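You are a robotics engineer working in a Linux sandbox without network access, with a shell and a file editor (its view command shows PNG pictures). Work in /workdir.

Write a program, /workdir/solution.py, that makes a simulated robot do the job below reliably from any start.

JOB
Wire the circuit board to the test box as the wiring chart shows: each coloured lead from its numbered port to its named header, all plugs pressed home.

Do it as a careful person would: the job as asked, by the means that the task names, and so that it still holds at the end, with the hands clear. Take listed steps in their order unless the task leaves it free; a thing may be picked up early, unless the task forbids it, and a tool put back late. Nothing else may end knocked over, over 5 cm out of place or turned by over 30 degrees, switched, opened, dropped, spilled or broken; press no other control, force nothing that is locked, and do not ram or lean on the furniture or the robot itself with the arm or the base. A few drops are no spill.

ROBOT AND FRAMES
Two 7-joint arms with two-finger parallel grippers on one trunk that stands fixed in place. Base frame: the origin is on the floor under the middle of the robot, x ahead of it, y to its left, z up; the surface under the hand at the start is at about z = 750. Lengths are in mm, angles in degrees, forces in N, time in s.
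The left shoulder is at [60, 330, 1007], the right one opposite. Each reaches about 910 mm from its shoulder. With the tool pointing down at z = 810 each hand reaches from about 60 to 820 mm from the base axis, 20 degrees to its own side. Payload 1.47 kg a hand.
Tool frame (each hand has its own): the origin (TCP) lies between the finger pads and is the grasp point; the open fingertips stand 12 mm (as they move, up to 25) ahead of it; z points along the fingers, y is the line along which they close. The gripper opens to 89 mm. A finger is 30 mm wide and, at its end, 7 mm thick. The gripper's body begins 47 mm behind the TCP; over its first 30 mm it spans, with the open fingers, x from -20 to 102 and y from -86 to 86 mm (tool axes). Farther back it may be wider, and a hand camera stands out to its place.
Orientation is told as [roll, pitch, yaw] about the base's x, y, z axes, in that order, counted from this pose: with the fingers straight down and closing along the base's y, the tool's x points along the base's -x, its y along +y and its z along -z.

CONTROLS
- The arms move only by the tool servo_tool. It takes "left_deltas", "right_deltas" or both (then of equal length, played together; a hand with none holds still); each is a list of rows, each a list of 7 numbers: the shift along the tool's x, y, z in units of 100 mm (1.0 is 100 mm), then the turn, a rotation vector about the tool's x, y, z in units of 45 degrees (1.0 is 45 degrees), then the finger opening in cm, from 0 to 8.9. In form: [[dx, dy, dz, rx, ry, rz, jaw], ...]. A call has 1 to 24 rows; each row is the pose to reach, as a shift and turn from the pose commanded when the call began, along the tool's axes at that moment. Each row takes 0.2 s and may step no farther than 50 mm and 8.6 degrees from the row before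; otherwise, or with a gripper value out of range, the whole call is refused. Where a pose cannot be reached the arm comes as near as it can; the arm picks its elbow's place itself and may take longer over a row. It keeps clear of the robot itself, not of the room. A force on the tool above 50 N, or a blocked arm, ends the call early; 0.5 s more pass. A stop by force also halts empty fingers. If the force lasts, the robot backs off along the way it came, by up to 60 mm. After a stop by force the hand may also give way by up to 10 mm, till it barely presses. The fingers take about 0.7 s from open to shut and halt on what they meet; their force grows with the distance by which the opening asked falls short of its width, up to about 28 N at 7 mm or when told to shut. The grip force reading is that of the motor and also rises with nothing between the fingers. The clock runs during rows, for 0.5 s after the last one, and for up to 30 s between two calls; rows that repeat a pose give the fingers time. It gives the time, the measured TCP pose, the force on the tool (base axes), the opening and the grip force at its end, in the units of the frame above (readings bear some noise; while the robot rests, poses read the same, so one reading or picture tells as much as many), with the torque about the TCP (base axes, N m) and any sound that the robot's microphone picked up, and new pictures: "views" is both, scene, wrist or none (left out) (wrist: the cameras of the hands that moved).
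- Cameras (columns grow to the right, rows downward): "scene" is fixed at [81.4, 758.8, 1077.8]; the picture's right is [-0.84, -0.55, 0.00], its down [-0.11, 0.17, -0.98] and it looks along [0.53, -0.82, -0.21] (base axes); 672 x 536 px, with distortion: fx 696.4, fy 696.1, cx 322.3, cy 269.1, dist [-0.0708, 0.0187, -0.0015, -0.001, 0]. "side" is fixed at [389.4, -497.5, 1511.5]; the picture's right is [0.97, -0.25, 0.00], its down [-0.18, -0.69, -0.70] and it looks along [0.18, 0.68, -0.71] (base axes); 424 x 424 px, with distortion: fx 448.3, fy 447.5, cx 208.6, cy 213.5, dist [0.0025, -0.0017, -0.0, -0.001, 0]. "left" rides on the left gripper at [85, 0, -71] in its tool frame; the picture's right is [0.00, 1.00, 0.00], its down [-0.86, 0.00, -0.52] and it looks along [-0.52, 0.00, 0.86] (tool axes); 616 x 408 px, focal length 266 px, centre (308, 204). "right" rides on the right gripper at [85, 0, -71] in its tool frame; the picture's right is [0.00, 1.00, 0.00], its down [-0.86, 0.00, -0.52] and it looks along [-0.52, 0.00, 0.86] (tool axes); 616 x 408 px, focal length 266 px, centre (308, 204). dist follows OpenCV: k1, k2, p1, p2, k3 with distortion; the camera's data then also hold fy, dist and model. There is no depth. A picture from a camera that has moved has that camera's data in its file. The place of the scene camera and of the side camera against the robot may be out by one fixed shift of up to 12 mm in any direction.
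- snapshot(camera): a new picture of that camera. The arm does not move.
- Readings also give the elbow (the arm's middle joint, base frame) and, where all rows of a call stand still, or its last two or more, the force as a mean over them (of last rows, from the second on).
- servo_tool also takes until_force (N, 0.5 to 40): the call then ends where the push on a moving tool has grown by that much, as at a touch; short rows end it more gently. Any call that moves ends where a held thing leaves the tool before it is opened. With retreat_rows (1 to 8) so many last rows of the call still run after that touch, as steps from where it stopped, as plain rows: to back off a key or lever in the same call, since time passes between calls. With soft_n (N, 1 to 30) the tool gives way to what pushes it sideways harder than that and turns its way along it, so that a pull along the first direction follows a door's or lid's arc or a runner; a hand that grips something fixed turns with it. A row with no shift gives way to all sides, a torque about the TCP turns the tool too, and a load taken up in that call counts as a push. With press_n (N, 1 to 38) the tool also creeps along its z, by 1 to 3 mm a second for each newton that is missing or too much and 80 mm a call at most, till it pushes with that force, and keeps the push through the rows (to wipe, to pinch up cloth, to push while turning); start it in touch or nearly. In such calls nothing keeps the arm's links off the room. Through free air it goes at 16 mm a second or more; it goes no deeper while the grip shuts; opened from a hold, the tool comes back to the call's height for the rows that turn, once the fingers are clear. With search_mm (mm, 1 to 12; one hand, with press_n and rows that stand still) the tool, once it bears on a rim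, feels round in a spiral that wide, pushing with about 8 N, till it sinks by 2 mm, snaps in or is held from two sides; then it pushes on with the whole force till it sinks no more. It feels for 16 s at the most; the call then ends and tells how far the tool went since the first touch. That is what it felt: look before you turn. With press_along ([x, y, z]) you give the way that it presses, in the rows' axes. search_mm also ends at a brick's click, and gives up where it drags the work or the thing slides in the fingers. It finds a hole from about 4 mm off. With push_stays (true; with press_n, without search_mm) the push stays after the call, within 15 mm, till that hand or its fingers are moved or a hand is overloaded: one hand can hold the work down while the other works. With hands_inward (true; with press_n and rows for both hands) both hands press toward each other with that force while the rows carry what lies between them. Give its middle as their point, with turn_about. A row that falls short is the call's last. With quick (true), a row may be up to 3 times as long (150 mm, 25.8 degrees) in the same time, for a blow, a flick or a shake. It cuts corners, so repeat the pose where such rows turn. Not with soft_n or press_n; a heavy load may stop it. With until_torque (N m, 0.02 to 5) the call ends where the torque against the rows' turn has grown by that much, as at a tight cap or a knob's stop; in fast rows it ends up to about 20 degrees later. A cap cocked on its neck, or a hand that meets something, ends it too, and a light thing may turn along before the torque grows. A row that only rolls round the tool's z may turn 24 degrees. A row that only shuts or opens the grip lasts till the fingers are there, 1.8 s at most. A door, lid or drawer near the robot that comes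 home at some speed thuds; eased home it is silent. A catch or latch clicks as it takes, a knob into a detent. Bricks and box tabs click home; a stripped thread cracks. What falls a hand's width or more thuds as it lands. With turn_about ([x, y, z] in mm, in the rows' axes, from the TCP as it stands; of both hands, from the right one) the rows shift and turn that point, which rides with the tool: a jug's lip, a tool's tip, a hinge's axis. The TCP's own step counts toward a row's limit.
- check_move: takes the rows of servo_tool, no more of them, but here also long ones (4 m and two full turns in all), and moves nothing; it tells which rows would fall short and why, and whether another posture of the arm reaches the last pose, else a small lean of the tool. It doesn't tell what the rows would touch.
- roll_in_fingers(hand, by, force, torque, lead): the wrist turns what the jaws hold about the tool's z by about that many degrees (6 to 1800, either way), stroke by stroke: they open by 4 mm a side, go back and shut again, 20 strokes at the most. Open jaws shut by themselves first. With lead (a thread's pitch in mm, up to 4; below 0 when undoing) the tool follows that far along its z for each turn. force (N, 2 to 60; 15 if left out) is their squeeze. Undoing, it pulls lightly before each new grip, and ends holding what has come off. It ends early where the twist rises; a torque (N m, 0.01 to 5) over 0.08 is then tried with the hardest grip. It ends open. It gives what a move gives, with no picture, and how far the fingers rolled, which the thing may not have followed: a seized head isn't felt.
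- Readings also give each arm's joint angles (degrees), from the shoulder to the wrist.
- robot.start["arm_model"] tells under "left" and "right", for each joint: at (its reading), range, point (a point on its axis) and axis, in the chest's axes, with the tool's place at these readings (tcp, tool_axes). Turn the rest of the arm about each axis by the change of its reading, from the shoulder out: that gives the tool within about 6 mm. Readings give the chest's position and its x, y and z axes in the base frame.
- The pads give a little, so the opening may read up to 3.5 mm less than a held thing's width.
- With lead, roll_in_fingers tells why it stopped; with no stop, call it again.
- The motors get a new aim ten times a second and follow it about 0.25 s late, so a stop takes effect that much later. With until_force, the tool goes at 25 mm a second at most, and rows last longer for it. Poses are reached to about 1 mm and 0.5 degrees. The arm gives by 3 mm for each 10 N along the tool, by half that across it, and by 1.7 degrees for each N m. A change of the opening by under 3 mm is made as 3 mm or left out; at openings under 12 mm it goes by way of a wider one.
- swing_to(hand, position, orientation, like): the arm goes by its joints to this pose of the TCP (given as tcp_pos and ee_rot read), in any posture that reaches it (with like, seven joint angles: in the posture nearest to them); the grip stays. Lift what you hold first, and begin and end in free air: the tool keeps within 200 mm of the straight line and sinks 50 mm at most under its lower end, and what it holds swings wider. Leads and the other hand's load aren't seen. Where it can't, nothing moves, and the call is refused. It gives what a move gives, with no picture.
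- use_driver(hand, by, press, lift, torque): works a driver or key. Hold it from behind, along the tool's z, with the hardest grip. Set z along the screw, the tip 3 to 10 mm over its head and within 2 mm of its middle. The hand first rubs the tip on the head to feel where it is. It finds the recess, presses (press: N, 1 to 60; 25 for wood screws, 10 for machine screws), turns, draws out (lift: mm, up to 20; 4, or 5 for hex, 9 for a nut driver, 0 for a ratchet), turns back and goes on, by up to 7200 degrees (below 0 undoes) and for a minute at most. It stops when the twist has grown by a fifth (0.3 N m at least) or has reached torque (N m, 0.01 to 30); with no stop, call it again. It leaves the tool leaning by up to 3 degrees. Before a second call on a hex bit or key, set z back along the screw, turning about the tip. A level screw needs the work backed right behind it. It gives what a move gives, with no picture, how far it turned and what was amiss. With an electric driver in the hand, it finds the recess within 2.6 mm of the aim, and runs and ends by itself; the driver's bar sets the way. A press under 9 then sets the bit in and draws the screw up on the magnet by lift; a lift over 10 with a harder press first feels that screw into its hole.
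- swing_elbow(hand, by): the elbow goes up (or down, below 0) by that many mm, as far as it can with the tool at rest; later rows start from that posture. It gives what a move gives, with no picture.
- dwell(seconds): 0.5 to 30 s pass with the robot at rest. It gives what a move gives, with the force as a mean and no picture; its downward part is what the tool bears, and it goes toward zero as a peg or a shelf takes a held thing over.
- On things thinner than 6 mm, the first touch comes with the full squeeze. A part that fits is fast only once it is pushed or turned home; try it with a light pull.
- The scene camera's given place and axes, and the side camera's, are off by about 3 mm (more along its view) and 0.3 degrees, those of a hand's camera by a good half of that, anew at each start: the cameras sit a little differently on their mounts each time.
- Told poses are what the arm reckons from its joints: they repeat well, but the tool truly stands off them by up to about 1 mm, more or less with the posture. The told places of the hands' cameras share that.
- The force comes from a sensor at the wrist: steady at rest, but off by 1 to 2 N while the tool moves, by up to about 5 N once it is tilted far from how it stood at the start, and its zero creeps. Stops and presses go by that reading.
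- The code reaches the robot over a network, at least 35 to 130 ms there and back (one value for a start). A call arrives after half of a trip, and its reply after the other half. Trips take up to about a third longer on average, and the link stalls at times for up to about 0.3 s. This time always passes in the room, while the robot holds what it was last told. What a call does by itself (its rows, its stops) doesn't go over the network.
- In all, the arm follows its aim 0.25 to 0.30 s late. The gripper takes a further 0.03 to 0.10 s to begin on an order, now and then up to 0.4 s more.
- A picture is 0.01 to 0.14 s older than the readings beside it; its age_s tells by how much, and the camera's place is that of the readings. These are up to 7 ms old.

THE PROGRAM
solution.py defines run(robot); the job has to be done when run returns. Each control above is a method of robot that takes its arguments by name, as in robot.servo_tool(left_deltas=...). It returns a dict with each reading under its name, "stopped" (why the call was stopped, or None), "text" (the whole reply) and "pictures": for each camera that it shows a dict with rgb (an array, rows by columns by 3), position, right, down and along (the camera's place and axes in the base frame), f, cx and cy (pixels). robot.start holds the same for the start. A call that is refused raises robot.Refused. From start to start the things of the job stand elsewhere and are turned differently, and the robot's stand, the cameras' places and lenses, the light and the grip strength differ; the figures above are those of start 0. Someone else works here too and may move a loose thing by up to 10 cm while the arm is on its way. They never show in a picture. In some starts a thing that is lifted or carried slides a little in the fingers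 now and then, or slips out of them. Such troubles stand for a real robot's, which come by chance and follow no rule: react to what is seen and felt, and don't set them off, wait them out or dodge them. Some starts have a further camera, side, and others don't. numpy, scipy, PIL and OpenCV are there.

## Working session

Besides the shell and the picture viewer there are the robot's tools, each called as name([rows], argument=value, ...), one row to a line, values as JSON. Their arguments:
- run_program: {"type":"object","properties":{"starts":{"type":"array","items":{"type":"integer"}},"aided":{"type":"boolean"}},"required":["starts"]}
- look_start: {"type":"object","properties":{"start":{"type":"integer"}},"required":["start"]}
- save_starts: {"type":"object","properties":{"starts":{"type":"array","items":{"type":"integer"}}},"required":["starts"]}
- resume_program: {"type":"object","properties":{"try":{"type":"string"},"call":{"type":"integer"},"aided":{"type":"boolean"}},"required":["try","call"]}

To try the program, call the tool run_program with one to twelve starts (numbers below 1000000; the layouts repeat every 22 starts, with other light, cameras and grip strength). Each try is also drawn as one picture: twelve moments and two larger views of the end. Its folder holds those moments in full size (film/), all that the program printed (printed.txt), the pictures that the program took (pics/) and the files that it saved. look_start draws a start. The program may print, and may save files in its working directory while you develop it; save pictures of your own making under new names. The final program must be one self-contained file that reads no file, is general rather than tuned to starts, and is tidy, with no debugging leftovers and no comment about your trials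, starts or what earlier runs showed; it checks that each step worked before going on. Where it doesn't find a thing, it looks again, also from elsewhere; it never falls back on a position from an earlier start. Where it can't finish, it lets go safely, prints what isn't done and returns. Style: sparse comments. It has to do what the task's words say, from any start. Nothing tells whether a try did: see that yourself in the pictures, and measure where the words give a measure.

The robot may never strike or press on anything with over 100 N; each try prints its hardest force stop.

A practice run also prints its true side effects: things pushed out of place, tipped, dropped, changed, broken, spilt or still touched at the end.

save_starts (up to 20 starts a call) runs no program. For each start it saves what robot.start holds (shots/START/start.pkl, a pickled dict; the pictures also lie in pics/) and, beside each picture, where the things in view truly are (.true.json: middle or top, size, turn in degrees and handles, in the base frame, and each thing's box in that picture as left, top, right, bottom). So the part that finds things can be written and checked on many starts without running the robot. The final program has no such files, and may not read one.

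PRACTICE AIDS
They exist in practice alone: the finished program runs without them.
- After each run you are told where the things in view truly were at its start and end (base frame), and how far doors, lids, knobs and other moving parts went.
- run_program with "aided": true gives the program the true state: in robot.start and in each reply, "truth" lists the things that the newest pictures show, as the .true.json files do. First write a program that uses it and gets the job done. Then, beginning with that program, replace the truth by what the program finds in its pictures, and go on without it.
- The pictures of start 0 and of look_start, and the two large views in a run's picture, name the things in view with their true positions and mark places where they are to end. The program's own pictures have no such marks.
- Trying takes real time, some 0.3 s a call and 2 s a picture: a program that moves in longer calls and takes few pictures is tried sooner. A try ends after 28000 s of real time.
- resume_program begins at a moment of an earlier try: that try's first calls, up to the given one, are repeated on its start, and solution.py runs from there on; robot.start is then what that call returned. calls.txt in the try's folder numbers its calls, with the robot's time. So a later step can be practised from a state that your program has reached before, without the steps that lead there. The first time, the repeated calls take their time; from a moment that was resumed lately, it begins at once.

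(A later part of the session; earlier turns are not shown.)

```bash
cd /workdir && sed -n 1,330p src/f_plan.py
```

```text
TIP, PAD = 24.9, 15.0
HALF_TURN = np.diag([-1.0, -1.0, 1.0])
CORD_LENGTH, CORD_REACH = 340.0, 275.0
PAD_OUTLINE = np.array([[x, 0, z] for x in np.arange(-PAD, PAD + 1, 2) for z in (TIP, TIP - 60)]
                       + [[x, 0, TIP - back] for x in (-PAD, PAD) for back in np.arange(2, 60, 2)])


class Grips:
    """Poses of the shut tool in a plug's frame, with the pad area on the body and the length left free at each end."""

    def __init__(self, colour, pos, axes):
        self.colour, self.pos, self.axes = colour, np.reshape(pos, (-1, 3)), np.reshape(axes, (-1, 3, 3))
        wide = np.abs(self.axes[:, 1, 1]) > 0.707
        self.width = np.where(wide, WIDTH[colour], THICK)
        side, half = np.where(wide[:, None], EX, EY), np.where(wide, THICK, WIDTH[colour])[:, None] / 2
        batches = [[a[k:k + 300] for a in (self.pos, self.axes, side, half)] for k in range(0, len(self), 300)]
        self.area, self.rear, self.front = np.concatenate([self.contact(*batch) for batch in batches], 1)

    @staticmethod
    def contact(pos, axes, side, half):
        u, v = (a.ravel() for a in np.meshgrid(np.linspace(-1, 1, 13)[1::2], np.linspace(-1, 1, 23)[1::2]))
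        local = (side[:, None] * (half * u)[..., None] + UP * BODY * v[:, None] - pos[:, None]) @ axes
        covered = ramp((PAD - np.abs(local[..., 0])) / 2 + 0.5) * ramp((TIP - local[..., 2]) / 2 + 0.5)
        outline = carried(PAD_OUTLINE, (pos, axes))
        near = np.abs((outline * side[:, None]).sum(-1)) < half + 8
        return (covered.mean(1) * 4 * half[:, 0] * BODY, np.where(near, outline[..., 2], 99).min(1) + BODY,
                BODY - np.where(near, outline[..., 2], -99).max(1))

    @property
    def pose(self):
        return self.pos, self.axes

    def __len__(self):
        return len(self.pos)

    def __getitem__(self, index):
        part = copy.copy(self)
        index = np.atleast_1d(index)
        for name in ('pos', 'axes', 'width', 'area', 'rear', 'front'):
            setattr(part, name, getattr(self, name)[index])
        return part

    def both_ways(self):
        """Each grip twice, the second time with the camera on the other side."""
        part = self[np.repeat(np.arange(len(self)), 2)]
        part.axes[1::2] = part.axes[1::2] @ HALF_TURN
        return part

    def single(self):
        return self.pos[0], self.axes[0]

    def angle(self):
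        return between(self.axes[:, :, 2], UP)


@functools.cache
def grip_table(colour, axis):
    """All useful grips that close along this axis of a plug, and the number of each one's direction."""
    y = np.eye(3)[axis]
    direction, shift, depth = (a.ravel() for a in np.meshgrid(np.arange(36), np.arange(-24, 25, 2),
                                                              np.arange(-6, 12.1, 1.5)))
    axes = spin(y * np.radians(direction * 10)[:, None]) @ frame(y, UP)
    pos = axes[:, :, 0] * shift[:, None] + axes[:, :, 2] * (depth - TIP)[:, None]
    grips = Grips(colour, pos, axes)
    return grips[grips.area >= 45], direction[grips.area >= 45]


@functools.cache
def finger_cloud(width, opening):
    """The space that the fingertips sweep while they close."""
    ys = np.linspace(width / 2 + 1, opening / 2 + 7, 4)
    end = [[x, y, TIP] for x in np.linspace(-PAD, PAD, 7) for y in ys]
    sides = [[x, y, TIP - back] for x in (-PAD, 0, PAD) for y in ys[[0, -1]] for back in (5, 10, 17, 26, 36)]
    backing = [[x, ys[-1] + 6, TIP - back] for x in (-8, 8) for back in (10, 20, 32)]
    points = np.array(end + sides + backing)
    return np.concatenate([points, points * [1, -1, 1]])


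@functools.cache
def hand_cloud(opening):
    points = np.concatenate([skin(box, 16) for box in gripper_boxes(opening)[4:]])
    return points[points[:, 2] > -200]


def finger_cost(terrain, pose, width, opening):
    room = terrain.room(carried(finger_cloud(width, opening), pose), (1, 2, 3))
    return np.where(room[:, 0] < 0.9, np.inf, (room[:, 1:] < 0.9) @ [1.0, 0.5] + ramp(1.8 - room[:, 0]) * 0.4)


def cords_within(cords, pose, opening):
    """How many cord points the hand behind the pads would have to push aside."""
    boxes = gripper_boxes(opening)[4:]
    boxes = np.array([[boxes[:4, 0].min(0), boxes[:4, 1].max(0)], *boxes[4:8]]) + [[-4], [4]]
    local = carried(cords[::2], inverse(pose))[..., None, :]
    return ((local > boxes[:, 0]) & (local < boxes[:, 1])).all(-1).any(-1).sum(-1) * 2


def hand_cost(terrain, cords, pose, opening):
    room = terrain.room(carried(hand_cloud(opening), pose), (4,))[:, 0]
    return np.where(room < 5, np.inf, ramp((20 - room) / 15) + np.sqrt(cords_within(cords, pose, opening)) * 0.15)


def tangle_cost(cords, foreign, plug, pose, width, opening):
    """The cost of cords under the fingers, between pad and plug, or caught between the fingers."""
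    local = carried(cords, inverse(pose))
    x, y, z = np.abs(local[..., 0]), np.abs(local[..., 1]), local[..., 2]
    swept = ramp((PAD + 2.8 - x) / 2) * ramp((TIP + 2.6 - z) / 2.5) * (z > -45)
    under = ramp((y - opening / 2 + 2.2) / 1.5) * ramp((opening / 2 + 9.5 - y) / 2)
    beside = ramp((y - width / 2 + 1.5) / 1.5) * ramp((opening / 2 + 0.5 - y) / 1.5)
    touching = ramp((12 - plug.distance(cords)) / 5)
    topples = ~foreign * ramp((TIP + 4 - z) / 10) * ramp(plug.axes[2, 2] ** 2 * 2 - 0.6)
    cost = swept * (under * (0.15 + 0.25 * touching + 0.7 * topples) + beside * (0.1 + 0.9 * touching)
                    + (y < width / 2) * foreign * 0.25)
    return (cost * foreign).sum(-1) + 2 * np.sqrt(1 + (cost * ~foreign).sum(-1)) - 2


def least_of_each(cost, groups):
    order = np.argsort(cost)
    order = order[np.isfinite(cost[order])]
    return order[np.unique(groups[order], return_index=True)[1]]


def trace(cord, start):
    """Per cord point: how far along from start it lies, how much of that is unseen, and its direction (or zero)."""
    points = np.concatenate([[start], cord])
    gaps = norm(points[:, None] - points)
    before = csgraph.dijkstra(gaps ** 2, indices=0, return_predecessors=True)[1]
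    steps = np.zeros_like(gaps)
    steps[before[1:], np.arange(1, len(points))] = gaps[before[1:], np.arange(1, len(points))]
    along = csgraph.dijkstra(steps, indices=0)[1:] * 0.92
    unseen = csgraph.dijkstra(np.maximum(steps - 12, steps / 1000), indices=0)[1:]
    tangents = np.zeros_like(cord)
    for k, near in enumerate(gaps[1:, 1:] < 10):
        if near.sum() >= 4:
            centred = cord[near] - cord[near].mean(0)
            spread, axes = np.linalg.eigh(centred.T @ centred)
            if spread[2] > 4 * spread[1]:
                tangents[k] = axes[:, 2] * (1 if centred @ axes[:, 2] @ along[near] > 0 else -1)
    return along, unseen, tangents


def open_ground():
    """Places on the bench, each with a cost for what rises round it and for nearness to the table's edge."""
    places = lattice([[-75, -315, 0], [150, 315, 0]], 15)[::2]
    around = GROUND.at(places[:, None] + lattice([[-48, -48, 0], [48, 48, 0]], 8)[::2], 3)
    places[:, 2] = GROUND.at(places, 3)
    rough = np.sqrt(np.abs(around - places[:, 2:]).mean(1))
    edge = ramp((-45 - places[:, 0]) / 45) + ramp((places[:, 0] - 110) / 60) + ramp((np.abs(places[:, 1]) - 285) / 50)
    return places, rough * 1.5 + edge


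def level_rolls(plug):
    """Per closing axis: no roll, and the roll by which closing fingers would turn a plug that lies on its edge."""
    a, b, c = plug.axes[2]
    rolls = np.degrees(np.arctan([-a / (b + 1e-9), b / (a + 1e-9)]))
    on_edge = [(axis, roll) for axis, roll in enumerate(rolls) if 14 < abs(roll) < 50 and abs(c) < 0.7]
    return [(0, 0.0), (1, 0.0)] + on_edge


OPEN_GROUND = open_ground()
APPROACHES = [(0, 0)] + [(25, yaw) for yaw in range(0, 360, 60)] + [(45, yaw) for yaw in (135, 180, 225)]


@dataclass
class Seat:
    cost: float
    plug: Plug = None


@dataclass
class Pick:
    cost: float
    hand: str
    plug: Plug
    grip: Grips
    opening: float
    way: str
    roll: float

    def pose_at(self, pos, axes):
        return chain((pos, axes @ turn(UP, self.roll)), self.grip.single())

    @property
    def pose(self):
        return self.pose_at(*self.plug.pose)


@dataclass
class Tug:
    cost: float
    hand: str
    plug: Plug
    grip: Grips
    pose: tuple


@dataclass
class Firming:
    cost: float
    hand: str
    plug: Plug
    pose: tuple


@dataclass
class Handover:
    cost: float
    grip: Grips
    plug: tuple
    entry: np.ndarray


class Planner:
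    """Chooses grips, handovers and sockets for one scene."""
    TAKE_OPENING, CORD_OPENING, FIRM_OPENING = 50, 18, 22

    def __init__(self, rig, scene, setbacks):
        self.rig, self.scene, self.setbacks = rig, scene, setbacks
        self.sites, self.ready, self.lifted = {}, {}, set()

    def free_sockets(self, colour):
        taken = [plug.socket for plug in self.scene.lead(colour)]
        return [socket for socket in (PINS[colour], PORTS[colour]) if socket not in taken]

    def partner(self, plug):
        return next((other for other in self.scene.lead(plug.colour) if other is not plug), None)

    def anchor(self, plug):
        """Where the plug's cord leads."""
        other = self.partner(plug)
        return other.along(-BODY - RELIEF) if other else np.array([100.0, 0, 40])

    def is_tied(self, plug):
        other = self.partner(plug)
        return bool(other and other.socket)

    def is_spread(self, plug):
        other = self.partner(plug)
        return bool(other and norm(other.pos - LANES[plug.colour]) < 70)

    def wants_spreading(self, plug):
        return not (self.is_tied(plug) or self.is_spread(plug) or plug.colour in self.lifted)

    def spreading(self, hand, plug, hang):
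        """Stops that lift a loose lead clear of the others and trail its far end down into its lane; or none."""
        lane, here = LANES[plug.colour] * [1, 1, 0], self.rig.pose(hand)
        if not self.wants_spreading(plug) or SIDE[hand] * lane[1] < 0:
            return []
        inward = unit(PINS[plug.colour].mouth * [1, 1, 0] - lane)
        places = [lane + inward * short + UP * height for short, height in ((35, 395), (35, 300), (160, 165))]
        R = np.array([turn(UP, bearing) @ turn(EY, -lean) @ tool_pose(yaw) for yaw in range(0, 360, 30)
                      for lean, bearing in [(0, 0), *itertools.product((25, 50), (-50, 0, 50))]])
        cost = (between(R[:, :, 2], -UP) / 50) ** 2 + norm(rotvec(R @ here[1].T)) * 0.4 + 0.6 * (R @ hang) @ inward
        cost += np.max([self.rig.reach_cost(hand, np.tile(p, (len(R), 1)), R) for p in places], 0)
        middle = np.concatenate([[here[0]], self.scene.cords[plug.colour]]).mean(0)
        for share in (0, 0.25, 0.5, 0.75):
            first = np.r_[(middle + (places[0] - middle) * share)[:2], places[0][2]]
            total = cost + self.rig.reach_cost(hand, np.tile(first, (len(R), 1)), R)
            if total.min() < 8:
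                return [(p, R[total.argmin()]) for p in (first, *places)]
        return []

    def note_spread(self, plug):
        """Put the lead's far end into its lane in the scene."""
        colour, other = plug.colour, self.partner(plug)
        outward = (LANES[colour] - PINS[colour].mouth) * [1, 1, 0]
        self.scene.plugs = [p for p in self.scene.plugs if p is not other]
        self.scene.plugs.append(Plug(colour, LANES[colour], frame(np.cross(UP, outward), outward)))
        self.scene.cords[colour] = np.linspace(LANES[colour], PINS[colour].mouth + UP * 70, 60)
        self.sites, self.ready = {}, {}

    def site(self, socket, plug):
        """The terrain and cords round a socket once this plug is lifted, and the cost of what lies on it."""
        if self.sites.get(socket, [None])[0] is not plug:
            terrain = self.scene.terrain(socket.mouth, plug)
            cords, colours = self.scene.cords_near(socket.mouth, 220)
            cords = cords[colours != socket.colour]
            target = seated_plug(socket)
            local = (cords - socket.mouth) @ target.axes
            over = (np.abs(local[:, :2]) < body_half(socket.colour)[:2] + 1.5).all(1) & (local[:, 2] < 2)
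            cost = min(5, (over * np.where(local[:, 2] > -14, 1.0, 0.15)).sum() * 0.9)
            if terrain.at(carried(skin(plug_boxes(socket.colour)[0], 3), target.pose), 1).max() > socket.mouth[2] + 1:
                cost = np.inf
            self.sites = {s: site for s, site in self.sites.items() if site[0] is plug}
            self.sites[socket] = plug, terrain, cords, cost + 7 * (socket.is_port and not self.is_tied(plug))
        return self.sites[socket][1:]

    def seat_cost(self, hand, plug, grips, target, hang, least_area=70):
        """Per grip, the cost of bringing the plug to the target; hang is where the cord leaves the hand (tool axes)."""
        terrain, cords, cost = self.site(target.socket, plug)
        cost = cost + slip_cost(grips.area) + (grips.angle() / 30) ** 2
        cost[(grips.area < least_area) | (grips.angle() > 62)] = np.inf
        p, R = chain(target.pose, grips.pose)
        for width in np.unique(grips.width):
            ok = np.isfinite(cost) & (grips.width == width)
            if ok.any():
                cost[ok] += finger_cost(terrain, (p[ok], R[ok]), width, width + 7)
                cost[ok] += hand_cost(terrain, cords, (p[ok], R[ok]), width + 7)
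        ok = np.isfinite(cost)
        if ok.any():
            cost[ok] += np.maximum(*(self.rig.reach_cost(hand, p[ok] + UP * lift, R[ok]) for lift in (0, 70)))
        onward = ((self.anchor(plug) if self.is_tied(plug) else LANES[plug.colour]) - target.pos) * [1, 1, 0]
        taut = 0.4 + self.is_tied(plug) * ramp((norm(onward) - 170) / 60)
        return cost + taut * (1 - (R @ np.broadcast_to(hang, p.shape)[..., None])[..., 0] @ unit(onward))

    def seats(self, hand, plug, grips, hang):
        """The best way to seat the plug from each grip."""
        best = [Seat(np.inf) for _ in range(len(grips))]
        for socket, side in itertools.product(self.free_sockets(plug.colour), (1, -1)):
            target = seated_plug(socket, side)
            cost = self.seat_cost(hand, plug, grips, target, hang)
            best = [Seat(c, target) if c < seat.cost else seat for c, seat in zip(cost, best)]
        return best

    def hang(self, plug, R):
        """The side on which the cord will leave a hand that takes the plug where it lies."""
        cord = self.scene.cords[plug.colour] - plug.along(-BODY - RELIEF)
        return unit(cord[norm(cord) < 55].sum(0) @ R * [1, 1, 0]) * EX

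    def readiness(self, hand, plug):
        """The cost of seating this plug from the best grip that a handover can give."""
        if (hand, plug) not in self.ready:
            axes = spin(EY * np.radians(np.arange(-30, 31, 10))[:, None])
            grips = Grips(plug.colour, -axes[:, :, 2] * TIP, axes)
            self.ready[hand, plug] = min(seat.cost for seat in self.seats(hand, plug, grips, -EX))
        return self.ready[hand, plug]

    def afterwards(self, plug):
        """The cost of seating this plug once it lies in the open."""
        if self.is_tied(plug):
```

```bash
cd /workdir && sed -n 330,645p src/f_plan.py
```

```text
        if self.is_tied(plug):
            hand = HANDS[int(LANES[plug.colour, 1] < 0)]
            return min(self.readiness(OTHER[hand], plug) + 2.5, self.readiness(hand, plug) + 6, 14)
        return min(*(self.readiness(hand, plug) + 2.5 for hand in HANDS), 14)

    def grasps(self, plug):
        """Per direction and kind, the grip that takes the plug best where it lies; with openings, rolls and costs."""
        terrain = self.scene.terrain(plug.pos, plug)
        cords, colours = self.scene.cords_near(plug.pos, 60)
        found = []
        for axis, roll in level_rolls(plug):
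            grips, direction = grip_table(plug.colour, axis)
            p, R = chain((plug.pos, plug.axes @ turn(UP, roll)), grips.pose)
            width = grips.width[0]
            ends = carried(np.array([[x, y * width, TIP] for x in (-PAD, 0, PAD) for y in (-0.75, 0.75)]), (p, R))
            ok = (between(R[:, :, 2], -UP) < 56) & (terrain.room(ends, (0,))[:, 0] > 0.9)
            if not ok.any():
                continue
            grips, direction, pose = grips[ok], direction[ok], (p[ok], R[ok])
            openings = round(2 * np.abs(turn(UP, roll)[:, axis]) @ body_half(plug.colour)) + np.array([5, 8, 13])
            costs = np.array([finger_cost(terrain, pose, width, opening) + tight
                              + tangle_cost(cords, colours != plug.colour, plug, pose, width, opening)
                              for opening, tight in zip(openings, (1.2, 0.3, 0))])
            cost = costs.min(0) + (between(pose[1][:, :, 2], -UP) / 35) ** 2 + ramp((105 - grips.area) / 60) ** 2 * 2.5
            cost += (1 + abs(roll) / 30) * (roll != 0)
            kinds = slip_cost(grips.area) + ramp(6 - grips.front), spare_cost(grips.rear), spare_cost(grips.front + 2)
            chosen = np.unique(np.concatenate([least_of_each(cost + kind, direction) for kind in kinds]))
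            found += [(grips[k], openings[costs[:, k].argmin()], roll, cost[k]) for k in chosen]
        if not found:
            return None
        grips = Grips(plug.colour, [row[0].pos for row in found], [row[0].axes for row in found]).both_ways()
        openings, rolls, cost = np.repeat([row[1:] for row in found], 2, 0).T
        p, R = chain((plug.pos, plug.axes @ spin(UP * np.radians(rolls)[:, None])), grips.pose)
        cords = self.scene.cords_near(plug.pos, 220)[0]
        for opening in np.unique(openings):
            ok = openings == opening
            cost[ok] += hand_cost(terrain, cords, (p[ok], R[ok]), opening)
        ok = np.isfinite(cost)
        return (grips[ok], (p[ok], R[ok]), openings[ok], rolls[ok], cost[ok]) if ok.any() else None

    def ways(self, hand, plug, grips, hang):
        """Per way of going on from these grips, its costs."""
        unspread = 3.0 * (self.wants_spreading(plug) and SIDE[hand] * LANES[plug.colour, 1] < 0)
        return {'direct': np.array([seat.cost for seat in self.seats(hand, plug, grips, hang)]) + unspread,
                'pass': self.readiness(OTHER[hand], plug) + 1.2 + spare_cost(grips.rear)
                + 1.5 * (grips.axes[:, 2, 0] < -0.3) + (grips.width == THICK),
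                'pass twice': self.readiness(hand, plug) + 4.5 + spare_cost(grips.front + 2),
                'shift': np.full(len(grips), 6 + self.afterwards(plug))}

    def reach_cost(self, hand, p, R):
        return np.maximum(*(self.rig.reach_cost(hand, p - R[:, :, 2] * back, R) for back in (0, 70)))

    def picks(self, plug):
        """Ways to pick this plug, each with the cost of getting it seated."""
        found = self.grasps(plug)
        if not found:
            return []
        grips, (p, R), openings, rolls, cost = found
        cost = cost + ramp((plug.doubt - 0.75) * 5) * 2 + ramp((0.7 - plug.fit) * 4) * 2
        cost += self.setbacks.cost(Pick, plug, p, R)
        picks = []
        for hand in HANDS:
            reach = self.reach_cost(hand, p, R)
            for way, onward in self.ways(hand, plug, grips, self.hang(plug, R)).items():
                total = cost + reach + onward
                k = total.argmin()
                if np.isfinite(total[k]):
                    picks.append(Pick(total[k], hand, plug, grips[k], openings[k], way, rolls[k]))
        return sorted(picks, key=lambda pick: pick.cost)

    def tugs(self, colour, plug):
        """Ways to draw a plug that is out of reach, or out of sight (None), into the open by its cord."""
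        cord = self.scene.cords[colour]
        if len(cord) < 5:
            return []
        known = plug or next(iter(self.scene.lead(colour)), None)
        start = known.along(-BODY - RELIEF) if known else cord[norm(cord - cord.mean(0)).argmax()]
        along, unseen, tangents = trace(cord, start)
        left, tangents = (along, -tangents) if plug else (np.maximum(CORD_LENGTH - along, 30), tangents)
        own = np.where((norm(tangents) > 0) & (along > 12), np.abs(left - 30) / 35 + unseen / 15, np.inf)
        rows = []
        for k, (tilt, yaw), depth in itertools.product(np.argsort(own)[:40], APPROACHES, (0.4, 4, 9)):
            z = turn(UP, yaw) @ turn(EY, tilt) @ -UP
            if np.isfinite(own[k]) and abs(z @ tangents[k]) < 0.8:
                R = frame(np.cross(z, tangents[k]), z)
                rows += [(k, cord[k] + z * (depth - TIP), R @ flip, own[k] + (tilt / 35) ** 2 + 0.15 * (9 - depth))
                         for flip in (np.eye(3), HALF_TURN)]
        if not rows:
            return []
        spots, p, R, cost = (np.array(column) for column in zip(*rows))
        terrain = Terrain(self.scene.plugs, p.mean(0), 330)
        cords, colours = self.scene.cords_near(p.mean(0), 300)
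        cost += finger_cost(terrain, (p, R), 2 * CORD, self.CORD_OPENING)
        order = np.argsort(cost)[:min(240, np.isfinite(cost).sum())]
        if not len(order):
            return []
        spots, p, R, cost = spots[order], p[order], R[order], cost[order]
        local = carried(cords, inverse((p, R)))
        inside = ramp((TIP + 1 - local[..., 2]) / 4) * (np.abs(local[..., 0]) < PAD) * (local[..., 2] > -40)
        held = (inside * (np.abs(local[..., 1]) < 5) * (colours == colour)).sum(1)
        caught = (inside * (np.abs(local[..., 1]) < self.CORD_OPENING / 2 + 8) * (colours != colour)).sum(1)
        cost += 3 * ramp(1 - held / 5) + np.minimum(caught, 6) * 0.7
        cost += hand_cost(terrain, cords, (p, R), self.CORD_OPENING)
        target = plug or Plug(colour, cord[along.argmax()], np.eye(3))
        cost += self.setbacks.cost(Tug, target, p, R) + self.afterwards(target) + (4.0 if plug else 8.0)
        picks = []
        for hand in HANDS:
            total = cost + self.reach_cost(hand, p, R)
            k = total.argmin()
            if np.isfinite(total[k]):
                tangent = tangents[spots[k]]
                end = cord[spots[k]] + tangent * (min(left[spots[k]], 70) + BODY + RELIEF), frame(R[k][:, 1], tangent)
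                grip = Grips(colour, *chain(inverse(end), (p[k], R[k])))
                picks.append(Tug(total[k], hand, target, grip, (p[k], R[k])))
        return picks

    def best(self):
        """The most promising next step, or None."""
        options = []
        for colour in range(6):
            lead = self.scene.lead(colour)
            for plug in lead:
                if not plug.socket:
                    picks = self.picks(plug)
                    options += picks
                    if not picks or picks[0].cost > self.afterwards(plug) + 5:
                        options += self.tugs(colour, plug)
            if len(lead) < 2:
                options += self.tugs(colour, None)
        self.options = options  # dev
        return min(options, key=self.urgency, default=None)

    def urgency(self, option):
        """First ends go before second ones; of these, the shut-in ones and those by the box go first."""
        if not self.is_tied(option.plug):
            return option.cost
        shut_in = ramp((170 - abs(option.plug.pos[1])) / 60)
        return option.cost + 15 - LANES[option.plug.colour, 0] / 80 - 8 * shut_in

    def firming(self, plug):
        """How to press on a seated plug's back with the fingers on either side of its cord, or None."""
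        leans = list(itertools.product(range(0, 360, 15), (0, -18, 18, -33, 33)))
        R = np.array([tool_pose(yaw) @ turn(EY, lean) for yaw, lean in leans])
        edge = -np.sign(R[:, 2, 0].round(2))[:, None] * (PAD - 1) * R[:, :, 0]
        p = plug.along(-BODY) - R[:, :, 2] * TIP - edge
        terrain, (cords, colours) = self.scene.terrain(plug.pos, plug), self.scene.cords_near(plug.pos, 220)
        cost = (finger_cost(terrain, (p, R), 8, self.FIRM_OPENING)
                + hand_cost(terrain, cords, (p, R), self.FIRM_OPENING)
                + tangle_cost(cords, colours != plug.colour, plug, (p, R), 8, self.FIRM_OPENING)
                + (np.array(leans)[:, 1] / 30) ** 2 + 0.6 * (1 - np.abs(R[:, :, 1] @ plug.axes[:, 1])))
        cost += self.setbacks.cost(Firming, plug, p, R)
        costs = np.array([cost + self.reach_cost(hand, p, R) for hand in HANDS])
        h, k = np.unravel_index(costs.argmin(), costs.shape)
        return Firming(costs[h, k], HANDS[h], plug, (p[k], R[k])) if np.isfinite(costs[h, k]) else None

    def laying(self, hand, plug, grip):
        """The tool pose that lays a held plug on free ground, its nose away from its cord's other end."""
        anchor, here = self.anchor(plug), self.rig.pose(hand)
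        places, cost = OPEN_GROUND
        others = [cord for c, cord in enumerate(self.scene.cords) if c != plug.colour]
        others += [other.solid()[::150] for other in self.scene.plugs if other is not plug]
        crowd = cKDTree(np.concatenate(others)[:, :2]).query_ball_point(places[:, :2], 45, return_length=True)
        stretch = norm(places - anchor)
        cost = (cost + np.sqrt(crowd) * 0.7 + norm(places - here[0]) / 200
                + ramp((60 - norm(places - plug.pos)) / 20) * 3
                + np.maximum(stretch - 255, 0) / (10 if self.is_tied(plug) else 60) + np.maximum(170 - stretch, 0) / 60
                + ramp(norm(places - LANES[plug.colour]) / 150) * 2 * self.is_tied(plug))
        R = np.array([tool_pose(yaw) @ turn(EY, pitch) for yaw in range(0, 360, 20) for pitch in (-40, -20, 0, 20, 40)])
        offset, axes = chain((np.zeros(3), R), inverse(grip.single()))
        hull = carried(np.concatenate([corners(box) for box in plug_boxes(plug.colour)]), (offset, axes))
        fingers = carried(finger_cloud(grip.width[0], grip.width[0] + 14), (np.zeros(3), R))
        lowest = np.concatenate([hull, fingers], 1)[..., 2].min(1)
        turn_cost = (axes[:, 2, 2] ** 2 * 2 + (between(R[:, :, 2], -UP) / 50) ** 2 + norm(rotvec(R @ here[1].T)) * 0.4)
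        best, least = None, np.inf
        for k in np.argsort(cost)[:200:4]:
            if cost[k] < least:
                p = places[k] - offset * [1, 1, 0]
                p[:, 2] = np.maximum(places[k, 2], GROUND.at(p, 4)) + 4 - lowest
                total = cost[k] + turn_cost + 1 - axes[:, :2, 2] @ unit((places[k] - anchor)[:2])
                total += hand_cost(GROUND, np.zeros((0, 3)), (p, R), 40) + self.rig.reach_cost(hand, p, R)
                if total.min() < least:
                    best, least = (p[total.argmin()], R[total.argmin()]), total.min()
        return best

    def takes(self, held, to_seat):
        """Grips that the other hand can take beside the one held, each with an offset to come in from and a cost."""
        fingers = np.concatenate([skin(box, 3) for box in gripper_boxes(held.width[0])[:2]])
        giver = [carried(cloud, held.single()) for cloud in (fingers, hand_cloud(held.width[0]))]
        pads = giver[0][norm(giver[0]) < 42]
        found = []
        for axis in (0, 1):
            grips, direction = grip_table(held.colour, axis)
            wanted = grips.angle() < 42 if to_seat else (grips.angle() > 85) & (grips.rear > 11)
            ok = wanted & (between(grips.axes[:, :, 2], held.axes[0, :, 2]) > 55) & (grips.area > 60)
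            ok &= np.abs((grips.pos * grips.axes[:, :, 0]).sum(1)) < (9 if to_seat else 25)
            grips, direction = grips[ok], direction[ok]
            if not len(grips):
                continue
            swept = np.array([[[-PAD, grips.width[0] / 2, -40], [PAD, self.TAKE_OPENING / 2 + 7, TIP]]])
            gap = np.full(len(grips), np.inf)
            for some in np.array_split(pads, 12):
                local = carried(some, inverse(grips.pose))
                local[..., 1] = np.abs(local[..., 1])
                gap = np.minimum(gap, box_distance(local, swept)[..., 0].min(1))
            tight = np.where(gap < 1.5, np.inf, ramp(2.6 - gap))
            cost = tight - grips.area / 60
            cost += np.abs((grips.pos * grips.axes[:, :, 0]).sum(1)) / 30 if to_seat else spare_cost(grips.rear)
            for k in least_of_each(cost, direction):
                for grip in (grips[k].both_ways()[way] for way in (0, 1)):
                    entries = [entry for entry in ([30, 0, -3], [-30, 0, -3], [0, 0, -30])
                               if self.passes(giver, grip.single(), np.array(entry))]
                    found += [(grip, np.array(entry, float), tight[k]) for entry in entries]
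        return found

    def passes(self, giver, pose, entry):
        boxes = gripper_boxes(self.TAKE_OPENING)
        for offset in (entry * 0, entry * 0.3, entry * 0.6, entry, entry - UP * 35):
            back = inverse(shifted(pose, offset))
            if box_distance(carried(giver[0][::3], back), boxes[:2]).min() < 0.5:
                return False
            if box_distance(carried(giver[1], back), boxes).min() < 8:
                return False
        return True

    def handover(self, hand, plug, held, to_seat):
        """Where and how the other hand takes the plug over."""
        taker = OTHER[hand]
        takes = self.takes(held, to_seat)
        if not takes:
            return None
        grips, entries, cost = zip(*takes)
        grips = Grips(plug.colour, [grip.pos for grip in grips], [grip.axes for grip in grips])
        entries = np.array(entries)
        cost = np.array(cost) + (entries[:, 0] == 0) * 1.5 + (entries[:, 0] < 0) * 0.8
        goal = self.rig.pose(hand)[0]
        if to_seat:
            seats = self.seats(taker, plug, grips, -EX * np.sign(entries[:, :1]))
            cost += [seat.cost for seat in seats]
            goal = (seats[cost.argmin()].plug or plug).pos
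        else:
            cost += ramp((105 - grips.area) / 60) ** 2 * 2.5 + spare_cost(grips.rear)
        options = [self.meeting(hand, plug, held, grips[k], entries[k], goal, cost[k])
                   for k in np.argsort(cost)[:4] if cost[k] < cost.min() + 3]
        return min(filter(None, options), key=lambda option: option.cost, default=None)

    def meeting(self, hand, plug, held, grip, entry, goal, cost):
        """The plug's pose in the air that suits both arms and lets the cord hang clear of the taking fingers."""
        anchor, here = self.anchor(plug), self.rig.pose(hand)[0]
        places = lattice([[-100, -250, 150], [150, 250, 250]], 50)
        cords = np.concatenate([np.zeros((1, 3))] + [c for k, c in enumerate(self.scene.cords) if k != plug.colour])
        crowd = cKDTree(cords).query_ball_point(places, 75, return_length=True)
        fixed = self.is_tied(plug)
        stretch = norm(places - anchor)
        place_cost = ((norm(places - here) + norm(places - goal)) / 300 + np.sqrt(crowd) * 0.3
                      + np.maximum(stretch - 200, 0) / (20 if fixed or self.is_spread(plug) else 80)
                      + ramp(-places[:, 0] / 100) * 0.6)
        place_cost[(stretch > 265) & fixed] = np.inf
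        across = unit(grip.axes[0, :, 2] - held.axes[0, :, 2]) * SIDE[hand]
        local = frame(np.cross(across, held.axes[0, :, 2] + held.axes[0, :, 0] * 0.01), across)
        heading = -math.degrees(self.rig.calibration.state[15])
        turns = np.array([turn(UP, heading + yaw) @ turn(EX, tilt) @ turn(EY, roll) @ frame(EX, EY) @ local.T
                          for yaw in range(-75, 76, 15) for tilt in (-20, 0, 20) for roll in range(0, 360, 30)])
        tools = {hand: turns @ held.axes[0], OTHER[hand]: turns @ grip.axes[0]}
        tilts = np.array([between(R[:, :, 2], -UP) for R in tools.values()])
        turn_cost = np.where(tilts.max(0) > 100, np.inf, ((tilts / 60) ** 2).sum(0))
        turn_cost += ((turns @ across) @ self.rig.calibration.axes()[0]) ** 2
        turn_cost += norm(rotvec(tools[hand] @ self.rig.pose(hand)[1].T)) * 0.15
        best = None
        for count, k in enumerate(np.argsort(place_cost)[:120]):
            if not np.isfinite(place_cost[k]) or (best and (count > 12 or cost + place_cost[k] + 1 > best.cost)):
                break
            hang = (0.7 * unit(anchor - places[k]) - UP) @ tools[OTHER[hand]]
            total = cost + place_cost[k] + turn_cost + 1.5 * (1 + unit(hang[:, :2]) @ unit(entry[:2]))
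            some = np.argsort(total)[:40]
            total = total[some]
            for h, g in ((hand, held), (OTHER[hand], grip)):
                pose = chain((places[k], turns[some]), g.single())
                total += self.rig.reach_cost(h, *pose)
                total += np.where(GROUND.room(carried(hand_cloud(30), pose), (4,))[:, 0] < 40, np.inf, 0)
            if total.min() < (best.cost if best else np.inf):
                best = Handover(total.min(), grip, (places[k], turns[some[total.argmin()]]), entry)
        return best


def slip_cost(area):
    """The cost of pressing a plug home with only this much pad on it."""
    return ramp((125 - area) / 45) ** 2 * 2.5 + ramp((230 - area) / 130) * 0.8


def spare_cost(length):
    """The cost of leaving only this much of the body to the other hand."""
    return np.where(length < 10, np.inf, np.maximum(13.5 - length, 0) ** 2 * 0.25)


class Setbacks:
    """Steps that have seated nothing, so that others are preferred."""

    def __init__(self):
        self.steps = []

    def forget(self, colour):
        self.steps = [step for step in self.steps if step.plug.colour != colour]

    def like(self, kind, plug):
        return [step for step in self.steps if isinstance(step, kind) and step.plug.colour == plug.colour]

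    def cost(self, kind, plug, p, R):
        cost = np.zeros(len(p))
        for step in self.like(kind, plug):
            same = norm(step.plug.pos - plug.pos) < 12
            alike = (norm(p - step.pose[0]) < 9) & (np.abs(R[:, :, 1] @ step.pose[1][:, 1]) > 0.9)
            cost += 0.8 + same * 1.2 + 2.5 * alike
        return cost
```

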